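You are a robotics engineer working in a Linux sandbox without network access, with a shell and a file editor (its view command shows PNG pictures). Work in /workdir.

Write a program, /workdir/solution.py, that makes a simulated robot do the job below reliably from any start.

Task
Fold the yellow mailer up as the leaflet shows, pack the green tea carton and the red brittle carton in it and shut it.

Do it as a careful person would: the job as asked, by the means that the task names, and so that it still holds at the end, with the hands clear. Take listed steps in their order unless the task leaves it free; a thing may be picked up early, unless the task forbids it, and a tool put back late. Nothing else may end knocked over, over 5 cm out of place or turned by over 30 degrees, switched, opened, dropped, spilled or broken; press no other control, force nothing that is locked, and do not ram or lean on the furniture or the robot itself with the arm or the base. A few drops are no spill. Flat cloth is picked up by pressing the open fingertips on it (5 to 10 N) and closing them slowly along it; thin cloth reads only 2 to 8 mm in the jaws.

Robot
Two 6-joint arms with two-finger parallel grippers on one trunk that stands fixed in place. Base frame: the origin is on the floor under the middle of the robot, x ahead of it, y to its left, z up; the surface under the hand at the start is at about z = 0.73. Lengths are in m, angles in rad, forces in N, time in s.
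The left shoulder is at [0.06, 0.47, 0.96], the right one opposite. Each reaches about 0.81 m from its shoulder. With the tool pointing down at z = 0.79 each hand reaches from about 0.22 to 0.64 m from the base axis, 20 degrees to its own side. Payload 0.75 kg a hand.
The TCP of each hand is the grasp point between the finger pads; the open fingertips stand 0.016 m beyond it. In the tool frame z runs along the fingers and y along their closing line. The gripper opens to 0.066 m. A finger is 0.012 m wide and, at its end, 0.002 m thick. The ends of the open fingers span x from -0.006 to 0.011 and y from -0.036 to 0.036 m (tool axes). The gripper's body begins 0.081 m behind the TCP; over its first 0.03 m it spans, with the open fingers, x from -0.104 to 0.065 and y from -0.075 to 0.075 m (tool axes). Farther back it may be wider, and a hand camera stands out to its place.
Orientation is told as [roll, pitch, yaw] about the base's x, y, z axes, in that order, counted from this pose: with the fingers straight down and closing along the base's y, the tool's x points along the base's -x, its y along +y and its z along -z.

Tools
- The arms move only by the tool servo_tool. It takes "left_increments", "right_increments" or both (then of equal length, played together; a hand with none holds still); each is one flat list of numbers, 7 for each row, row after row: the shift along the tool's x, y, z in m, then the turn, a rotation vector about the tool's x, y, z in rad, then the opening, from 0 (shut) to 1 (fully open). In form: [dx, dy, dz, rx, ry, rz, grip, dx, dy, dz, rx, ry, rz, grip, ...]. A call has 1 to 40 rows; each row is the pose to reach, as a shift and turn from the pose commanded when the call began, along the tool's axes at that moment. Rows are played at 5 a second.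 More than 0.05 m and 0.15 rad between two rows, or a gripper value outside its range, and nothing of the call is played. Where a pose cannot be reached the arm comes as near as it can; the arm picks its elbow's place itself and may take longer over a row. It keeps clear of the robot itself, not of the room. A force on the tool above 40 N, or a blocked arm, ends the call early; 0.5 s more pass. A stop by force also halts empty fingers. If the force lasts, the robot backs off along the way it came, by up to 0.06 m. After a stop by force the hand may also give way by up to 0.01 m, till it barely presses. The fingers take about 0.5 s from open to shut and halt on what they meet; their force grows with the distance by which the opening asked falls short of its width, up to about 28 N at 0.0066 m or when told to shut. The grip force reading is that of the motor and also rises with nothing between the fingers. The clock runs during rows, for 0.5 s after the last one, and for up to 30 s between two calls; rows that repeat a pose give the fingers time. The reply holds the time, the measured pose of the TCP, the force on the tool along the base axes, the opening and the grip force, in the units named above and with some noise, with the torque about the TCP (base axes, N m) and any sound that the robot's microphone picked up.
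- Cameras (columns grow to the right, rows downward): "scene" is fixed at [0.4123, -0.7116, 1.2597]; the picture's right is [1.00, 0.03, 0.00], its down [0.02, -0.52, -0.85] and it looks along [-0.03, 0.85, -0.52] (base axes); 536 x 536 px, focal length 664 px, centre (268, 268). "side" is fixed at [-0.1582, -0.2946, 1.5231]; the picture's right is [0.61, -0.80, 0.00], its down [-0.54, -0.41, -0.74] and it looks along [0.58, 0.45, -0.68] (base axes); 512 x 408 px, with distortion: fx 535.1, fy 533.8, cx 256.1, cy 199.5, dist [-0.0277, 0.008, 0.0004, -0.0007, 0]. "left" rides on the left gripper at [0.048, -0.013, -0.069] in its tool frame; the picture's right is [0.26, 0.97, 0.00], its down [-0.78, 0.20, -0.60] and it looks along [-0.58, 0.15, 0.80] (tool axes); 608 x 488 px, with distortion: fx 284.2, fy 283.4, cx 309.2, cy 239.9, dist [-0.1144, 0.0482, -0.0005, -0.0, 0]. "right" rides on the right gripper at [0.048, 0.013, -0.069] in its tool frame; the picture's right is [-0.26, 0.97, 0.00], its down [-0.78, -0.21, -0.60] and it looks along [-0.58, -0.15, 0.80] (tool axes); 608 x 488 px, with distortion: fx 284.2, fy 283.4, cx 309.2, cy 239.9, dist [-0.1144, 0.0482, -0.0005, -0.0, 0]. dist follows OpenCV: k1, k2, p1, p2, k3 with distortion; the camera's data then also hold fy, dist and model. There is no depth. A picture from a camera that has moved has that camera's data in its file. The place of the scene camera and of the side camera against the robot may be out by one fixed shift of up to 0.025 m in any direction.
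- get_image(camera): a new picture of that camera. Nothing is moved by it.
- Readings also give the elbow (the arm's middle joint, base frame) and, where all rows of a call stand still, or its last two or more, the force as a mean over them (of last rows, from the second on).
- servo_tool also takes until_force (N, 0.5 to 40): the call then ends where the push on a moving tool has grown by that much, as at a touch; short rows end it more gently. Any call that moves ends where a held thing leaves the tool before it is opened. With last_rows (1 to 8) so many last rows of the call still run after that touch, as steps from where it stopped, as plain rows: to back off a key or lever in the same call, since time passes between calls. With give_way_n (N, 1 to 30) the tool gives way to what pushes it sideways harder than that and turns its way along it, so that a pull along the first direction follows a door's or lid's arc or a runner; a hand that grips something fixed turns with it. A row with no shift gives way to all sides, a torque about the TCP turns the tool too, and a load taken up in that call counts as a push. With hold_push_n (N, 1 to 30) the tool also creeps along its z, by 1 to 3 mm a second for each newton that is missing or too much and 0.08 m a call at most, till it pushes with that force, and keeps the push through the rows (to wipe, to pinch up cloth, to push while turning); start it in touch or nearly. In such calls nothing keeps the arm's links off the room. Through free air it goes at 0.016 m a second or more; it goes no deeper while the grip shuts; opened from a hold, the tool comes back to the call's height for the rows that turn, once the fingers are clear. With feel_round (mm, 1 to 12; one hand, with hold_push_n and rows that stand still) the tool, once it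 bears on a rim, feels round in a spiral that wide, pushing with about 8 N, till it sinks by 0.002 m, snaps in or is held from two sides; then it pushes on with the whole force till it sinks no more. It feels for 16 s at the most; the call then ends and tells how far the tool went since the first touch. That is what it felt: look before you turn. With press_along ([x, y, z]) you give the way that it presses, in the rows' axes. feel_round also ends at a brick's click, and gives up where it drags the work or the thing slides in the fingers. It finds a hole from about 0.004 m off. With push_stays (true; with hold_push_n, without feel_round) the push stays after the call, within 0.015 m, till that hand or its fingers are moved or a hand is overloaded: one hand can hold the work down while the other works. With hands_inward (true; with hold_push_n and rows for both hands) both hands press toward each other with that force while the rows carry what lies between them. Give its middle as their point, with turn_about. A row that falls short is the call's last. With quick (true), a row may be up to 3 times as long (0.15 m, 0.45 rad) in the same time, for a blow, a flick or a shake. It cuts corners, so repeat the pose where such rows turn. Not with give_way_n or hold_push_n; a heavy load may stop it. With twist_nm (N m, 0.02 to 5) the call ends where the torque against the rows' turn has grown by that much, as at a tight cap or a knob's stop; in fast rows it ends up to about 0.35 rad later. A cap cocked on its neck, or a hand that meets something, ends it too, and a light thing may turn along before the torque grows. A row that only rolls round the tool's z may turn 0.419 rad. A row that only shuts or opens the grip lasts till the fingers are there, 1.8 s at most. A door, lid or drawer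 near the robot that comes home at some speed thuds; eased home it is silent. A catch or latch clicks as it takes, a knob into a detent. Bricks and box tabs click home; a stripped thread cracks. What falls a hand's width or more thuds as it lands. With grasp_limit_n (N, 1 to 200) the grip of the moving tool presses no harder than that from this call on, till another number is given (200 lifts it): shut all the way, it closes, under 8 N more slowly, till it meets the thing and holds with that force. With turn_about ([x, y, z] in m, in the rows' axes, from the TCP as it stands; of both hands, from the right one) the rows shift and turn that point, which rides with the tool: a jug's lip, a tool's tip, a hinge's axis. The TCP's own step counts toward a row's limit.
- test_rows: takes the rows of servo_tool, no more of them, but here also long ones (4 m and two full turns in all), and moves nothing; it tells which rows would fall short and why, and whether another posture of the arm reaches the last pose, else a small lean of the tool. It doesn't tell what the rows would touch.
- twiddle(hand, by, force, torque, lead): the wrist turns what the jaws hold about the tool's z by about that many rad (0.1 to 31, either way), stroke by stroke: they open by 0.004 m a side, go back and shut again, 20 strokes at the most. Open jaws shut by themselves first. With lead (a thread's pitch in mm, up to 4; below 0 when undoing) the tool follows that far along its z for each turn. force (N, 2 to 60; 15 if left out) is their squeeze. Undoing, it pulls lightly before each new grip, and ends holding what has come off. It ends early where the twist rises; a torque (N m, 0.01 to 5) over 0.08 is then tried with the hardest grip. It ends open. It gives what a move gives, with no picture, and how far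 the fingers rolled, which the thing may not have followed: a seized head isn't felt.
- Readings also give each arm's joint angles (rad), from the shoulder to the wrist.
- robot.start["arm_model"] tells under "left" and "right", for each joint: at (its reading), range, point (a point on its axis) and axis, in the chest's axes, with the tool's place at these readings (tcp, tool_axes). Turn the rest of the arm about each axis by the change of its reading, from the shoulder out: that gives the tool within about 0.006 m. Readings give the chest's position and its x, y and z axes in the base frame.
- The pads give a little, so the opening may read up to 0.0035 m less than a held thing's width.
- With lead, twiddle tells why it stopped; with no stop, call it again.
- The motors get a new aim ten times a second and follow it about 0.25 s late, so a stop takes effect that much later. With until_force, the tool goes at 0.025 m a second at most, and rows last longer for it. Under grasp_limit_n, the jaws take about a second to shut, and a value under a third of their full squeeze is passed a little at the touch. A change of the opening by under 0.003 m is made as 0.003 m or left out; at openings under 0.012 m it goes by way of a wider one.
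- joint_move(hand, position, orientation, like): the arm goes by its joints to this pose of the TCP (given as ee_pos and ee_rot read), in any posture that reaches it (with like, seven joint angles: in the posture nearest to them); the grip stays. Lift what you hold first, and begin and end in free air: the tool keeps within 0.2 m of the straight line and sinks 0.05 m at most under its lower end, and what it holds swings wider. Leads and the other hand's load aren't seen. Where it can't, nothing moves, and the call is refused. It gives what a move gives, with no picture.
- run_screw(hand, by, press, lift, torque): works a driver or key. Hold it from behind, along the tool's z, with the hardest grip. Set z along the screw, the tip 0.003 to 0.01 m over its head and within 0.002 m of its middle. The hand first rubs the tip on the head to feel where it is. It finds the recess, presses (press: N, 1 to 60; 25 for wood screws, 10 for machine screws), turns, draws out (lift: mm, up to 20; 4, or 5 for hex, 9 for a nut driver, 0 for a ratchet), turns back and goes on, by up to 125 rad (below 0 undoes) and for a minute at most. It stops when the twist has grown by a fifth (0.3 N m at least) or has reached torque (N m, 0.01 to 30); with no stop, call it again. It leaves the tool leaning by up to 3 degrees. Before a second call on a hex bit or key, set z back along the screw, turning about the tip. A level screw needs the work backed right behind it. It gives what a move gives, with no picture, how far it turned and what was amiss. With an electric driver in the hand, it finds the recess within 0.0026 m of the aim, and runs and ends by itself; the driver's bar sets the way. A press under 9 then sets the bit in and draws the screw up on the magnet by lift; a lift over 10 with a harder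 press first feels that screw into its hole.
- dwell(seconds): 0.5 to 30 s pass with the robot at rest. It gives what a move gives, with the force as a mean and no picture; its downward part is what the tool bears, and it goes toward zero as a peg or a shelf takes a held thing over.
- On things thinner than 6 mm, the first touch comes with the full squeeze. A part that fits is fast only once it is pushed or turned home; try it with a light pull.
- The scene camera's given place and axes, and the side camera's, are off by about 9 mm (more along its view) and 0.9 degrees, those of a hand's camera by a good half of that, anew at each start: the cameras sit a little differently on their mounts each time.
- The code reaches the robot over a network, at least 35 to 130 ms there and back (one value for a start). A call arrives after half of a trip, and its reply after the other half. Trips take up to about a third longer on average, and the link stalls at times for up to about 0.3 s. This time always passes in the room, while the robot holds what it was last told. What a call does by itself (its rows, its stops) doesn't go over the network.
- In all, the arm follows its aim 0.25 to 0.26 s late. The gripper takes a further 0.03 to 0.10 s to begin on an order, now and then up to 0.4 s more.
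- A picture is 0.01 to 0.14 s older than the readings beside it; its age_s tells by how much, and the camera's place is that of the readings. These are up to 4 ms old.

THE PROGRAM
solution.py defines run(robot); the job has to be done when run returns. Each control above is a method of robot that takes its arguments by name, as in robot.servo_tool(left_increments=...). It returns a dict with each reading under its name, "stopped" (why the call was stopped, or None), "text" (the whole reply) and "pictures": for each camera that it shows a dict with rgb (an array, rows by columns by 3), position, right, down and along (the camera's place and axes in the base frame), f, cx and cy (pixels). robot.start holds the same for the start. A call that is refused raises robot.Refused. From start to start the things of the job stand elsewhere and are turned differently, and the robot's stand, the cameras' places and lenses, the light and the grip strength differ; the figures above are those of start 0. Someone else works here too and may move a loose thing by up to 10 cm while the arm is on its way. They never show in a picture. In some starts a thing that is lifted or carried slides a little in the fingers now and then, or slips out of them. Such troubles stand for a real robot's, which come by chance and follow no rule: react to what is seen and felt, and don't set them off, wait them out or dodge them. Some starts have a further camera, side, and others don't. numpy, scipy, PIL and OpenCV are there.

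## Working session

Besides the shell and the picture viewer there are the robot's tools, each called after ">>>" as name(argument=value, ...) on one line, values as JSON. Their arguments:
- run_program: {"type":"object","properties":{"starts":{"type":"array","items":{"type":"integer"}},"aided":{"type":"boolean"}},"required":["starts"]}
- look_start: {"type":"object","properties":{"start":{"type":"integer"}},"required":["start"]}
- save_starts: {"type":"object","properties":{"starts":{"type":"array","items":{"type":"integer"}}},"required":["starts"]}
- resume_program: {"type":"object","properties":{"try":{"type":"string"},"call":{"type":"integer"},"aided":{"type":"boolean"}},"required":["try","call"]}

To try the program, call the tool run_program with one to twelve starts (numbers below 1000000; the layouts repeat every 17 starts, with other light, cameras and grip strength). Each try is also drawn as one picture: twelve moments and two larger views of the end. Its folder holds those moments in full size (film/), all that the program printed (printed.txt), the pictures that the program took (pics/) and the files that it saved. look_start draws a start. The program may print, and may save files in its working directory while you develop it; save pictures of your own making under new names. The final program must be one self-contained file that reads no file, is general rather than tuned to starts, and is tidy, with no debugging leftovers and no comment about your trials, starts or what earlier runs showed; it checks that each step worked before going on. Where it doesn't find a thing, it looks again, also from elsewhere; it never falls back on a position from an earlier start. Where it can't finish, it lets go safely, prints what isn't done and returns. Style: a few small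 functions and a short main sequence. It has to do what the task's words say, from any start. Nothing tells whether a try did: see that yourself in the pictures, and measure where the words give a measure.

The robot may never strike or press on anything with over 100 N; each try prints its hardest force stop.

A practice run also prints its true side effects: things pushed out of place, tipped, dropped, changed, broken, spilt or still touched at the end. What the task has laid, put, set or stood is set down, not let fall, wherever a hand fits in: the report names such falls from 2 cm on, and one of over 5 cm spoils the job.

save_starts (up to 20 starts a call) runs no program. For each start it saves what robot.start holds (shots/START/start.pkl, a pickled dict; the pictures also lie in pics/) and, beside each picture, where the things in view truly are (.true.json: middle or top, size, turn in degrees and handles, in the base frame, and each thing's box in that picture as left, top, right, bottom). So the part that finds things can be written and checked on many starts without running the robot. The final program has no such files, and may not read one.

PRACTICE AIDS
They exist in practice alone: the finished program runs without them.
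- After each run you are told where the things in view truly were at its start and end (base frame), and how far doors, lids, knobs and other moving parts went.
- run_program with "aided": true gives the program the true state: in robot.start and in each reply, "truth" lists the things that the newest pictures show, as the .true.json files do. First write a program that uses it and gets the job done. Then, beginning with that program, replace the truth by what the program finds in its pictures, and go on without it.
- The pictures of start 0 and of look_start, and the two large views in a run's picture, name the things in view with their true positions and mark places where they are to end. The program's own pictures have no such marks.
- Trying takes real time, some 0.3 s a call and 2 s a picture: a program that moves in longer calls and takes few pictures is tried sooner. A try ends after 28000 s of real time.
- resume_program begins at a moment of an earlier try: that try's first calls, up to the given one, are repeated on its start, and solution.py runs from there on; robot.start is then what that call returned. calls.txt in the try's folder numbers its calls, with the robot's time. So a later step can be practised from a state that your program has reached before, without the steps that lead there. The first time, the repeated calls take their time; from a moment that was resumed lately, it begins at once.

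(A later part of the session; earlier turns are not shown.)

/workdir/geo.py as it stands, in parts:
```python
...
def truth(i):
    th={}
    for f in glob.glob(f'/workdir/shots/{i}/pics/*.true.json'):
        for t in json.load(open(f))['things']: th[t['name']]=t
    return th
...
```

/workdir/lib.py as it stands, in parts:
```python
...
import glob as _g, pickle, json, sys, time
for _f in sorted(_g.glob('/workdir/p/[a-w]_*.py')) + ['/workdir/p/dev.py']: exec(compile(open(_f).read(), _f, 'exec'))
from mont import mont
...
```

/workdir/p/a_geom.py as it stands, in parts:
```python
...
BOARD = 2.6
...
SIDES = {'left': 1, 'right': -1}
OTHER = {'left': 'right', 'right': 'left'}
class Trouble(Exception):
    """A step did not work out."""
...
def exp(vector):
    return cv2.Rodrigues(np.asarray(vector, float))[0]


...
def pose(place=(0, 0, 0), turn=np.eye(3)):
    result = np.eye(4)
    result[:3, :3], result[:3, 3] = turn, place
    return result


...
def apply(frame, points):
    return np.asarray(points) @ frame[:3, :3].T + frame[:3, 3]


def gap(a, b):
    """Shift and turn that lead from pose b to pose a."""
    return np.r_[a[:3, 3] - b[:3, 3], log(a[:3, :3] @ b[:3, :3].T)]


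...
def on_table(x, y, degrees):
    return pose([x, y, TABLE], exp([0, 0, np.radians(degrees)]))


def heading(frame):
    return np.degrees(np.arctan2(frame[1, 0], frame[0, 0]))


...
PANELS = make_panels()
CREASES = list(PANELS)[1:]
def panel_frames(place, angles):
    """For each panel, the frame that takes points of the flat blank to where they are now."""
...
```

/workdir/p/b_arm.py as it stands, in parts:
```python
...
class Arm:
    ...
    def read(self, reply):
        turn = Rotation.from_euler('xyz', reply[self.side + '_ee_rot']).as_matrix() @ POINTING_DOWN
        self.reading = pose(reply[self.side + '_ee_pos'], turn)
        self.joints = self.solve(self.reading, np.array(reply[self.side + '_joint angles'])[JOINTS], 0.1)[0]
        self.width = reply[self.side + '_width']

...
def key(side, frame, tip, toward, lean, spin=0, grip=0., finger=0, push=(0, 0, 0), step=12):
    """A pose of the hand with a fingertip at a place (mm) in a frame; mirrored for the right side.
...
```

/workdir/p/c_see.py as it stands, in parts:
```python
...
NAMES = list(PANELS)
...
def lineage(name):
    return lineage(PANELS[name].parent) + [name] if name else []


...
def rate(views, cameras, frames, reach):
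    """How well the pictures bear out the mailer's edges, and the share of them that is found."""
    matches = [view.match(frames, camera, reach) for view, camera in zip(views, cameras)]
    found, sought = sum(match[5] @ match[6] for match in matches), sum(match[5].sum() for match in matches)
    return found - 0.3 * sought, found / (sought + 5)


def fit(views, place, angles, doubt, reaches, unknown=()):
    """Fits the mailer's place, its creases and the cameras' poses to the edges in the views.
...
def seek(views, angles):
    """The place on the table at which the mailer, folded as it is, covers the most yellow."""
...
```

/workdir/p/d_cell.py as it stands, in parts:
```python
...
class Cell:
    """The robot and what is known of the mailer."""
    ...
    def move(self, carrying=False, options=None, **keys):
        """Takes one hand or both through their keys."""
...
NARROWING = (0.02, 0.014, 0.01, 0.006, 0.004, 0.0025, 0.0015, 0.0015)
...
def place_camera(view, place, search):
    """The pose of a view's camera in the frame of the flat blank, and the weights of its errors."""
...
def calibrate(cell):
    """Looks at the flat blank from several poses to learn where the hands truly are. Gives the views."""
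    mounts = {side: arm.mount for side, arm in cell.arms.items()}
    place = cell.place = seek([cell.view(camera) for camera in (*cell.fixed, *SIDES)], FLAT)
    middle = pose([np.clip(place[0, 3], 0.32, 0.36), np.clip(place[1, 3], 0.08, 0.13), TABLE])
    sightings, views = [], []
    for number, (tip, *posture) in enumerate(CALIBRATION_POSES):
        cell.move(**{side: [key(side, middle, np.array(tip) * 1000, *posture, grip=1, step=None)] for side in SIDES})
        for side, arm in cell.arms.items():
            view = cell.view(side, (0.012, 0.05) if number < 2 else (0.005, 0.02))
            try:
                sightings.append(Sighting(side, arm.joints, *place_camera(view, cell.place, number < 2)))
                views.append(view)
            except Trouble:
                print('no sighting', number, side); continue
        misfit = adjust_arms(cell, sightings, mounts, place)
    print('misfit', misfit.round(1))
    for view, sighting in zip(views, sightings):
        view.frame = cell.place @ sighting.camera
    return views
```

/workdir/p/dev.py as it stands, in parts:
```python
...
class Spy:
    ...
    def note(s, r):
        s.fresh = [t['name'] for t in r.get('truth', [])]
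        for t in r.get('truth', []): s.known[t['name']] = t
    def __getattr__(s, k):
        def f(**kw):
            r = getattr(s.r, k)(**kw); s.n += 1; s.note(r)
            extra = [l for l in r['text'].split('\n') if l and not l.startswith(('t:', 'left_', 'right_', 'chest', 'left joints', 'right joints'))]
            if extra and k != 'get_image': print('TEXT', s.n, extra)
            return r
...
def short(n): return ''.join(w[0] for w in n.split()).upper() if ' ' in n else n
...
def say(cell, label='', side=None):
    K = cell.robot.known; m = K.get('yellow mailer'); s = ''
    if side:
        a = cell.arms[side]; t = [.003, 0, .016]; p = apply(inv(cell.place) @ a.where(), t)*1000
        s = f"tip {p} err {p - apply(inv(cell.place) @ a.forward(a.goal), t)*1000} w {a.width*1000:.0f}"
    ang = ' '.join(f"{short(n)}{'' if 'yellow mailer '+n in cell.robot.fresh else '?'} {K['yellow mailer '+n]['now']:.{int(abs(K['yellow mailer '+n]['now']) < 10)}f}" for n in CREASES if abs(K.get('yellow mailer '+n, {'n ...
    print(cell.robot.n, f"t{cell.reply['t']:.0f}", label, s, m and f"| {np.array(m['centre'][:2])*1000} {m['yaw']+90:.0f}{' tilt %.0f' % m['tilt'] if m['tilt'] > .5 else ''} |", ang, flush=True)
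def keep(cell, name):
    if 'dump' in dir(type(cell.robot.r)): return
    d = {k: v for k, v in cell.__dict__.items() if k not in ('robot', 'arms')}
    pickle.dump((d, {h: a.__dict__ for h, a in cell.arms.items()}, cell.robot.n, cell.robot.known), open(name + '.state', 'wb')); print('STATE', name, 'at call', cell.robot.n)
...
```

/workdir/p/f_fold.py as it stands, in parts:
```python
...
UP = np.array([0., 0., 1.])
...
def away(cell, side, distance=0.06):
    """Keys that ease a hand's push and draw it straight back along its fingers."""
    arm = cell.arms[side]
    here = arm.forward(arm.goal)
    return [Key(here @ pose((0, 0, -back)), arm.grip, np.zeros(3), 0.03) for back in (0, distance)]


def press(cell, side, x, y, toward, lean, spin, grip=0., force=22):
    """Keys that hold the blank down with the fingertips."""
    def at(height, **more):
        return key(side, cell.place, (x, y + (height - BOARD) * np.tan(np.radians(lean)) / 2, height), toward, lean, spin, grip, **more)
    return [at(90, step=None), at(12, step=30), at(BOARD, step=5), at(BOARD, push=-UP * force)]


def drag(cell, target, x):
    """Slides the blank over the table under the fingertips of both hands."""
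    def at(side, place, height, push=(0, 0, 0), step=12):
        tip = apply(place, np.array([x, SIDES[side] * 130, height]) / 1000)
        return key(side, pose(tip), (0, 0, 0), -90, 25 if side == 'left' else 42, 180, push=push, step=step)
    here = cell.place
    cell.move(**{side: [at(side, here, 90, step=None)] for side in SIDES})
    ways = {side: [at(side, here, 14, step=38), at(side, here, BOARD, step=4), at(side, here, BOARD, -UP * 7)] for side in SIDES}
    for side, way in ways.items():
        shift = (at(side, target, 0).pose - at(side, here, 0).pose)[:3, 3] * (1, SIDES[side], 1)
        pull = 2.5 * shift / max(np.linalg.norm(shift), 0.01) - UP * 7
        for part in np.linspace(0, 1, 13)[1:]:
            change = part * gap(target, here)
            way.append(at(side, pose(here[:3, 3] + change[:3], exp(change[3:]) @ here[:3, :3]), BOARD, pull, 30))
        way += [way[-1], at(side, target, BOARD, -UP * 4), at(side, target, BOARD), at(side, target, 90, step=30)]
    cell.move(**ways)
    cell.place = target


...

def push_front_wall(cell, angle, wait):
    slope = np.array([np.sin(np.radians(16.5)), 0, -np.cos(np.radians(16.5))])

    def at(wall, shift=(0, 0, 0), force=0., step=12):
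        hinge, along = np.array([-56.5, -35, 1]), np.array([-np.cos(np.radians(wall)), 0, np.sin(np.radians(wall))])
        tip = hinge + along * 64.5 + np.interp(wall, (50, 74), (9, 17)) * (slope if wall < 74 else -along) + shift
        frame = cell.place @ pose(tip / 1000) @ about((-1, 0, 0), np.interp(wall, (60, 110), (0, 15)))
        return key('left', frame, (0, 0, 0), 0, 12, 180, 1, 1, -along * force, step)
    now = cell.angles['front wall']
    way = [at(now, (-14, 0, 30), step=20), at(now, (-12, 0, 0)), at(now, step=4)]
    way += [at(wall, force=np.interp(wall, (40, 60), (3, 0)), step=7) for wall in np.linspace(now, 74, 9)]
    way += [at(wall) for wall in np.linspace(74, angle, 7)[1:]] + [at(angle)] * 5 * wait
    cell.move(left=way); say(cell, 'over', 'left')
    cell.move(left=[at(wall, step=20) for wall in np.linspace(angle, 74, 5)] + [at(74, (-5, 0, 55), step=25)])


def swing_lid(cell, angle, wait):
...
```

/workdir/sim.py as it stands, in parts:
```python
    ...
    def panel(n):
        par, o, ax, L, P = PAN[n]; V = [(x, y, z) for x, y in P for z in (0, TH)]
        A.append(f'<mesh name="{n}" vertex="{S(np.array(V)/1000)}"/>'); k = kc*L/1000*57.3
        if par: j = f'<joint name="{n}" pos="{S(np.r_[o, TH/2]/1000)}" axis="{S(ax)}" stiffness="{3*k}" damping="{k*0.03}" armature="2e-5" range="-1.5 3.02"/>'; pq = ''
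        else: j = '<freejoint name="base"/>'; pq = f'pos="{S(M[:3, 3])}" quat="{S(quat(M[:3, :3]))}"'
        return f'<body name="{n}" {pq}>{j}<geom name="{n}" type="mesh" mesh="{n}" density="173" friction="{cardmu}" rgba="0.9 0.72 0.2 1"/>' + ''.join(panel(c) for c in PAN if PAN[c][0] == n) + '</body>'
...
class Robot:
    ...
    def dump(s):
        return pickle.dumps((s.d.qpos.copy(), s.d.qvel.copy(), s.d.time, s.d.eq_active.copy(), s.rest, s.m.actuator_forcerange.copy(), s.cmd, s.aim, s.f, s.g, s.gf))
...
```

>>> resume_program(try="025_start9", call=50, aided=true)

```text
start 9: the program crashed; ended at 110 s after 4 calls; force stops 1, the hardest at 40 N; side effects: gift box is still touched; gift box front is still touched; picture: runs/030_start9/film.png
truly, at the start (base frame, m): yellow mailer middle [0.336, 0.109, 0.731], turned -79.0 degrees; green tea carton middle [0.443, 0.508, 0.739], turned 117.0 degrees; yellow mailer inside top [0.34, 0.11, 0.733], turned -79.0 degrees; red brittle carton middle [0.402, -0.184, 0.738], turned 43.0 degrees; yellow mailer right front ear middle [0.272, -0.02, 0.731], turned to -0.0 degrees (shut 90.0, open 0.0); yellow mailer right outer wall middle [0.361, -0.014, 0.731], turned to -0.0 degrees (shut 90.0, open 0.0); yellow mailer front wall middle [0.249, 0.093, 0.731], turned to 0.0 degrees (shut 90.0, open 0.0); yellow mailer right wall top middle [0.367, -0.049, 0.731], turned to 0.0 degrees (shut 90.0, open 0.0); yellow mailer right inner wall middle [0.374, -0.084, 0.731], turned to 0.0 degrees (shut 90.0, open 0.0); yellow mailer right back ear middle [0.444, 0.013, 0.731], turned to 0.0 degrees (shut 90.0, open 0.0); yellow mailer back wall middle [0.424, 0.127, 0.731], turned to -0.0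 degrees (shut 90.0, open 0.0); yellow mailer left front ear middle [0.228, 0.206, 0.731], turned to -0.0 degrees (shut 90.0, open 0.0); yellow mailer left inner wall middle [0.299, 0.303, 0.731], turned to 0.0 degrees (shut 90.0, open 0.0); yellow mailer left outer wall middle [0.312, 0.233, 0.731], turned to -0.0 degrees (shut 90.0, open 0.0); yellow mailer left wall top middle [0.305, 0.268, 0.731], turned to 0.0 degrees (shut 90.0, open 0.0); yellow mailer right lid wing middle [0.53, 0.039, 0.731], turned to 0.0 degrees (shut 90.0, open 0.0)
truly, at the end (base frame, m): yellow mailer middle [0.378, 0.092, 0.731], turned -96.0 degrees; green tea carton middle [0.443, 0.508, 0.739], turned 117.0 degrees; yellow mailer inside top [0.382, 0.092, 0.733], turned -96.0 degrees; red brittle carton middle [0.402, -0.184, 0.738], turned 43.0 degrees; yellow mailer right outer wall middle [0.365, -0.033, 0.732], turned to 0.2 degrees (shut 90.0, open 0.0); yellow mailer front wall middle [0.352, 0.095, 0.743], turned to 159.3 degrees (shut 90.0, open 0.0); yellow mailer right back ear middle [0.44, -0.03, 0.757], turned to 1.2 degrees (shut 90.0, open 0.0); yellow mailer right front ear middle [0.332, 0.0, 0.765], turned to -74.9 degrees (shut 90.0, open 0.0); yellow mailer back wall middle [0.453, 0.084, 0.758], turned to 53.9 degrees (shut 90.0, open 0.0); yellow mailer right wall top middle [0.361, -0.069, 0.732], turned to 0.1 degrees (shut 90.0, open 0.0); yellow mailer right inner wall middle [0.357, -0.104, 0.732], turned to -0.0 degrees (shut 90.0, open 0.0); yellow mailer lid middle [0.504, 0.079, 0.829], turned to 0.6 degrees (shut 90.0, open 0.0); yellow mailer left front ear middle [0.353, 0.192, 0.765], turned to -74.9 degrees (shut 90.0, open 0.0); yellow mailer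 right lid wing middle [0.493, -0.027, 0.829], turned to 0.0 degrees (shut 90.0, open 0.0); yellow mailer left back ear middle [0.465, 0.199, 0.757], turned to 0.0 degrees (shut 90.0, open 0.0); yellow mailer left outer wall middle [0.392, 0.218, 0.732], turned to 0.0 degrees (shut 90.0, open 0.0)
truly, parts that move: yellow mailer right front ear turns from 90 (shut) to 0 (open) degrees: -0 at the start, -75.7 to 0.9 on the way, -74.9 at the end; yellow mailer right outer wall turns from 90 (shut) to 0 (open) degrees: -0 at the start, -0 to 0.2 on the way, 0.2 at the end; yellow mailer front wall turns from 90 (shut) to 0 (open) degrees: 0 at the start, 0 to 160.5 on the way, 159.3 at the end; yellow mailer right wall top turns from 90 (shut) to 0 (open) degrees: 0 at the start, 0 to 0.1 on the way, 0.1 at the end; yellow mailer right inner wall turns from 90 (shut) to 0 (open) degrees: 0 at the start, 0 to 0 on the way, -0 at the end; yellow mailer right back ear turns from 90 (shut) to 0 (open) degrees: 0 at the start, 0 to 1.2 on the way, 1.2 at the end; yellow mailer back wall turns from 90 (shut) to 0 (open) degrees: -0 at the start, -0 to 54.9 on the way, 53.9 at the end; yellow mailer left front ear turns from 90 (shut) to 0 (open) degrees: -0 at the start, -75.7 to -0 on the way, -74.9 at the end
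51 t104 145 tip [ 10.3 -38.1  39.4] err [-4.9 -4.9  4.4] w 66 | [378.  92.] -6 | FW 136 BW 54 lid 0.6 LFE -1.9 LLW? 19 RFE -1.9 RBE 1.2
52 t106 160 tip [ 15.7 -38.5  33. ] err [-5.2 -5.3  9. ] w 66 | [378.  92.] -6 | FW 148 BW 54 lid 0.6 LFE -30 LLW? 19 RFE -30 RBE 1.2
   F [-11.1, 10.6, 16.4]
53 t108 172 tip [ 19.9 -38.8  25.3] err [-3.4 -5.6 11. ] w 66 | [378.  92.] -6 | FW 160 BW 54 lid 0.6 LFE -76 LLW? 19 RFE -76 RBE 1.2
   F [-11.8, 12.4, 19.1]
TEXT 54 ['stops so far: 1, the hardest at 40 N', 'stopped in row 3 (left hand): the force on the tool passed its limit at 40 N (the readings are from after the stop); the commanded pose is now the measured one']
Traceback (most recent call last):
  File "solution.py", line 904, in run
    cell.move(left=[at(a)]*8); say(cell, str(a), 'left'); print('   F', cell.reply['left_contact_force'])
    ~~~~~~~~~^^^^^^^^^^^^^^^^
  File "solution.py", line 583, in move
    raise Trouble(stop)
<run_path>.Trouble: stopped in row 3 (left hand): the force on the tool passed its limit at 40 N (the readings are from after the stop); the commanded pose is now the measured one
```

```bash
cd /workdir
python3 - <<'EOF'
import re
s = open('p/d_cell.py').read()
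s = s.replace("""    print('misfit', misfit.round(1))
    for view, sighting in zip(views, sightings):
        view.frame = cell.place @ sighting.camera
    return views
""", """    print('misfit', misfit.round(1))
    for name in list(cell.fixed):
        try:
            cell.fixed[name] = cell.place @ place_camera(cell.view(name, (0.015, 0.015)), cell.place, True)[0]
        except Trouble:
            del cell.fixed[name]; print('dropped', name)
    for view, sighting in zip(views, sightings):
        view.frame = cell.place @ sighting.camera
    return views


# ---------------------------------------------------------------- keeping track of the mailer

def recognise(views, place, angles, loose):
    \"\"\"Fits the mailer to the views; the loose creases may have any angle.\"\"\"
    doubt = np.r_[0.02, 0.02, 0.0005, 0.003, 0.003, 0.1, np.radians([1 + min(5, abs(angles[name]) / 3) for name in CREASES])]
    found = fit(views, place, angles, doubt, NARROWING, loose)
    if found.share < 0.6:
        starts = [seek(views, angles)]
        found = max([found] + [fit(views, start, angles, doubt, NARROWING, loose) for start in starts], key=lambda one: one.score)
    if not loose:
        return found
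    angles = dict(found.angles)
    for number, crease in enumerate(loose):
        def support(degrees):
            frames = panel_frames(found.place, {**angles, crease: degrees})
            known = {name: frames[name] for name in NAMES if not set(lineage(name)) & set(loose[number + 1:])}
            return rate(views, found.cameras, known, 0.004)[0]
        angles[crease] = max(range(-12, 121, 4), key=support)
        doubt[6 + CREASES.index(crease)] = 0.1
    return fit(views, found.place, angles, doubt, NARROWING[3:])


def survey(cell, side, *loose):
    \"\"\"Looks where the mailer is, as this side's hand sees it above all, and how its creases are bent.\"\"\"
    views = [cell.view(side, (0.001, 0.004)), cell.view(OTHER[side], (0.0025, 0.006))]
    views += [cell.view(name, (0.003, 0.001)) for name in cell.fixed]
    found = recognise(views, cell.place, cell.angles, loose); logged(cell, views, loose, found)
    if found.score < 15:
        raise Trouble('the mailer is not seen clearly')
    cell.place, cell.angles = on_table(*found.place[:2, 3], heading(found.place)), found.angles
""")
open('p/d_cell.py', 'w').write(s)
s = open('p/dev.py').read()
s = s.replace("r = getattr(s.r, k)(**kw); s.n += 1; s.note(r)", "r = getattr(s.r, k)(**kw); s.n += 1; s.note(r)\n            if k == 'get_image': s.pics = (getattr(s, 'pics', []) + [(kw['camera'], r['pictures'][kw['camera']])])[-4:]")
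s += '''def logged(cell, views, loose, found):
    K = cell.robot.known; m = K.get('yellow mailer'); T = {n: K['yellow mailer '+n]['now'] for n in CREASES if 'yellow mailer '+n in K}
    pics = [(c, {**p, 'rgb': cv2.imencode('.png', p['rgb'])[1]}) for c, p in cell.robot.pics[-len(views):]]
    pickle.dump(dict(pics=pics, frames=[v.frame for v in views], doubts=[v.doubt[[0, 3]] for v in views], place=cell.place, angles=cell.angles, loose=loose, truth=T, m=m, found=tuple(found[:5])), open(f'survey{cell.robot.n:03d}.pkl', 'wb'))
    ang = ' '.join(f"{short(n)} {a:.0f}" + (f"({T[n]:.0f})" if n in T and abs(T[n]-a) > 2.5 else '') for n, a in found.angles.items() if abs(a) > 3 or abs(T.get(n, 0)) > 3)
    p = np.r_[found.place[:2, 3]*1000, heading(found.place)]
    print(cell.robot.n, f'  SEE {found.score:.0f} {found.share:.2f}', p, 'moved', p - np.r_[cell.place[:2, 3]*1000, heading(cell.place)], m and f"vs true {p - np.r_[np.array(m['centre'][:2])*1000, m['yaw']+90]}", ang, flush=True)
'''
open('p/dev.py', 'w').write(s)
EOF
cat > t5.py <<'EOF'
import geo, numpy as np
for n in range(17):
    t = geo.truth(n); m = t['yellow mailer']; a = np.radians(m['yaw']+90)
    far = m['centre'][0] + max(.29*np.cos(a)+.0565*abs(np.sin(a)), .205*np.cos(a)+.138*abs(np.sin(a)))
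    print(n, np.round(m['centre'][:2], 3), round(m['yaw']+90), 'far', round(far, 3), *[(np.round(t[k]['centre'][:2], 3).tolist(), round(t[k]['yaw'])) for k in ('green tea carton', 'red brittle carton') if k in t])
EOF
python3 t5.py; python3 -c "
import geo; t=geo.truth(9); print(t['green tea carton']); print(t['red brittle carton'])"
```

```text
0 [0.307 0.149] -24 far 0.595 ([0.305, 0.492], 93) ([0.423, -0.198], 137)
1 [0.33  0.088] 9 far 0.625 ([0.539, 0.328], 161) ([0.558, -0.118], 147)
2 [0.352 0.161] 19 far 0.645 ([0.317, 0.508], -63) ([0.522, -0.138], 7)
3 [0.303 0.122] 2 far 0.595 ([0.513, 0.45], 78) ([0.407, -0.177], 84)
4 [0.328 0.17 ] 7 far 0.623 ([0.412, 0.495], 140) ([0.463, -0.147], -22)
5 [0.274 0.15 ] -32 far 0.55 ([0.24, 0.523], 169) ([0.3, -0.122], 178)
6 [0.368 0.155] 32 far 0.644 ([0.313, 0.524], 59) ([0.352, -0.15], 157)
7 [0.402 0.142] 15 far 0.697 ([0.455, 0.463], 60) ([0.383, -0.189], -31)
8 [0.325 0.131] -28 far 0.608 ([0.439, 0.429], 14) ([0.325, -0.198], 170)
9 [0.336 0.109] 11 far 0.631 ([0.443, 0.508], 117) ([0.402, -0.184], 43)
10 [0.296 0.143] 25 far 0.583 ([0.415, 0.477], -19) ([0.532, -0.111], 18)
11 [0.36 0.16] 3 far 0.653 ([0.399, 0.466], -153) ([0.463, -0.096], 91)
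12 [0.421 0.152] 33 far 0.695 ([0.372, 0.458], -3) ([0.379, -0.187], 64)
13 [0.381 0.134] 10 far 0.676 ([0.434, 0.422], 180) ([0.319, -0.181], -143)
14 [0.247 0.186] 6 far 0.541 ([0.479, 0.446], 92) ([0.436, -0.113], 25)
15 [0.307 0.099] 17 far 0.601 ([0.341, 0.451], 115) ([0.55, -0.12], 117)
16 [0.319 0.116] -14 far 0.614 ([0.356, 0.514], 146) ([0.37, -0.18], -123)
{'name': 'green tea carton', 'centre': [0.443, 0.508, 0.739], 'size': [0.105, 0.044, 0.019], 'yaw': 117.0, 'tilt': 0, 'foot_top_z': [0.73, 0.749], 'box': [389, 190, 469, 236]}
{'name': 'red brittle carton', 'centre': [0.402, -0.184, 0.738], 'size': [0.11, 0.042, 0.017], 'yaw': 43.0, 'tilt': 0, 'foot_top_z': [0.73, 0.747]}
```

```bash
cd /workdir && python3 - <<'EOF'
s = open('p/f_fold.py').read()
old = s[s.index("def drag(cell, target, x):"):s.index("def push_front_wall")]
new = '''def drag(cell, target):
    """Slides the blank over the table under the fingertips of both hands."""
    here = cell.place

    def tip(side, place, height):
        spots = [np.array([x, SIDES[side] * y, height]) / 1000 for x, y in ((0, 130), (85, 120), (185, 115))]
        return apply(place, next(spot for spot in spots if apply(here, spot)[0] > max(0.275, here[0, 3] - 0.045)))

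    def at(side, place, height, push=(0, 0, 0), step=12):
        return key(side, pose(tip(side, place, height)), (0, 0, 0), -90, 25 if side == 'left' else 42, 180, push=push, step=step)
    cell.move(**{side: [at(side, here, 90, step=None)] for side in SIDES})
    ways = {side: [at(side, here, 14, step=38), at(side, here, BOARD, step=4), at(side, here, BOARD, -UP * 7)] for side in SIDES}
    for side, way in ways.items():
        shift = (tip(side, target, 0) - tip(side, here, 0)) * (1, SIDES[side], 1)
        pull = 2.5 * shift / max(np.linalg.norm(shift), 0.01) - UP * 7
        for part in np.linspace(0, 1, 13)[1:]:
            change = part * gap(target, here)
            way.append(at(side, pose(here[:3, 3] + change[:3], exp(change[3:]) @ here[:3, :3]), BOARD, pull, 30))
        way += [way[-1], at(side, target, BOARD, -UP * 4), at(side, target, BOARD), at(side, target, 90, step=30)]
    cell.move(**ways)
    cell.place = target
    survey(cell, 'left')


def pry(cell, flap, edge, toward, force, angle=48):
    """Bends a flat flap up by pushing on its cut edge with one left fingertip, along the flap."""
    out = -np.array([np.cos(np.radians(toward)), np.sin(np.radians(toward)), 0])
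    edge = np.array([*edge, 0.])
    length = (edge - (*PANELS[flap].hinge, 0)) @ out
    hinge = edge - length * out

    def at(tip, push=(0, 0, 0), step=5, lean=4):
        return key('left', cell.place, tip, toward, lean, 180, 1, 1, push, step)

    def arc(degrees, share=1., beyond=1):
        along = out * np.cos(np.radians(degrees)) + UP * np.sin(np.radians(degrees))
        return at(hinge + along * (length + beyond), -along * force * share, 5 if beyond == 1 else 15, np.interp(degrees, (0, 50), (4, 12)))
    cell.move(left=[at(edge + out * 12 + UP * 70, step=None)])
    survey(cell, 'left')
    way = [at(edge + out * 12 + UP * 4, step=20), at(edge + out * 5, step=3), at(edge + out, -out * 2 - UP, 2), at(edge + out, -out * force - UP)]
    cell.move(left=way + [arc(degrees) for degrees in range(0, angle + 1, 4)]); say(cell, 'pried', 'left')
    cell.move(left=[arc(angle, 0.5), arc(angle, 0), arc(angle, 0, 30)])
    survey(cell, 'left', flap)


'''
s = s.replace(old, new)
open('p/f_fold.py', 'w').write(s)
s = open('p/dev.py').read()
s += '''def quiet():
    import sys
    sys.stdout = open('log.txt', 'w', buffering=1)
'''
open('p/dev.py', 'w').write(s)
EOF
cat > p/x11.py <<'EOF'
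def run(robot):
    quiet()
    cell = Cell(Spy(robot)); calibrate(cell); keep(cell, 'cal')
    far = max(apply(cell.place, np.pad(np.array(panel.outline) / 1000, ((0, 0), (0, 1))))[:, 0].max() for panel in PANELS.values())
    drag(cell, on_table(np.clip(far - 0.29, 0.30, 0.36), 0.12, 0))
    cell.move(right=press(cell, 'right', 180, 115, -60, 38, 90)); say(cell, 'hold', 'right')
    for force in (8, 11, 14):
        pry(cell, 'left lid wing', (187, 138), -90, force)
        if cell.angles['left lid wing'] > 8: break
    keep(cell, 'wing')
    cell.move(right=away(cell, 'right') + press(cell, 'right', -25, 70, -72, 45, -90)); say(cell, 'hold', 'right')
    swing_lid(cell, 100, 4); cell.angles['back wall'] = 55; survey(cell, 'left', 'back wall'); keep(cell, 'lid')
    cell.move(right=away(cell, 'right', .12))
    drag(cell, on_table(0.367, 0.12, 0))
    cell.move(left=[key('left', cell.place, (-120, 25, 100), 0, 4, 180, 1, 1, step=None)])
    cell.move(right=press(cell, 'right', 28, 73, -85, 45, 180)); say(cell, 'hold', 'right'); keep(cell, 'held')
    for force in (13, 16, 19):
        pry(cell, 'front wall', (-121, -35), 0, force)
        if cell.angles['front wall'] > 5: break
    keep(cell, 'pried')
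    push_front_wall(cell, 158, 6); cell.angles['front wall'] = 85; survey(cell, 'left', 'front wall'); keep(cell, 'front')
EOF
./mkp p/x11.py
```

```text
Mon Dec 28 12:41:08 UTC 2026
```

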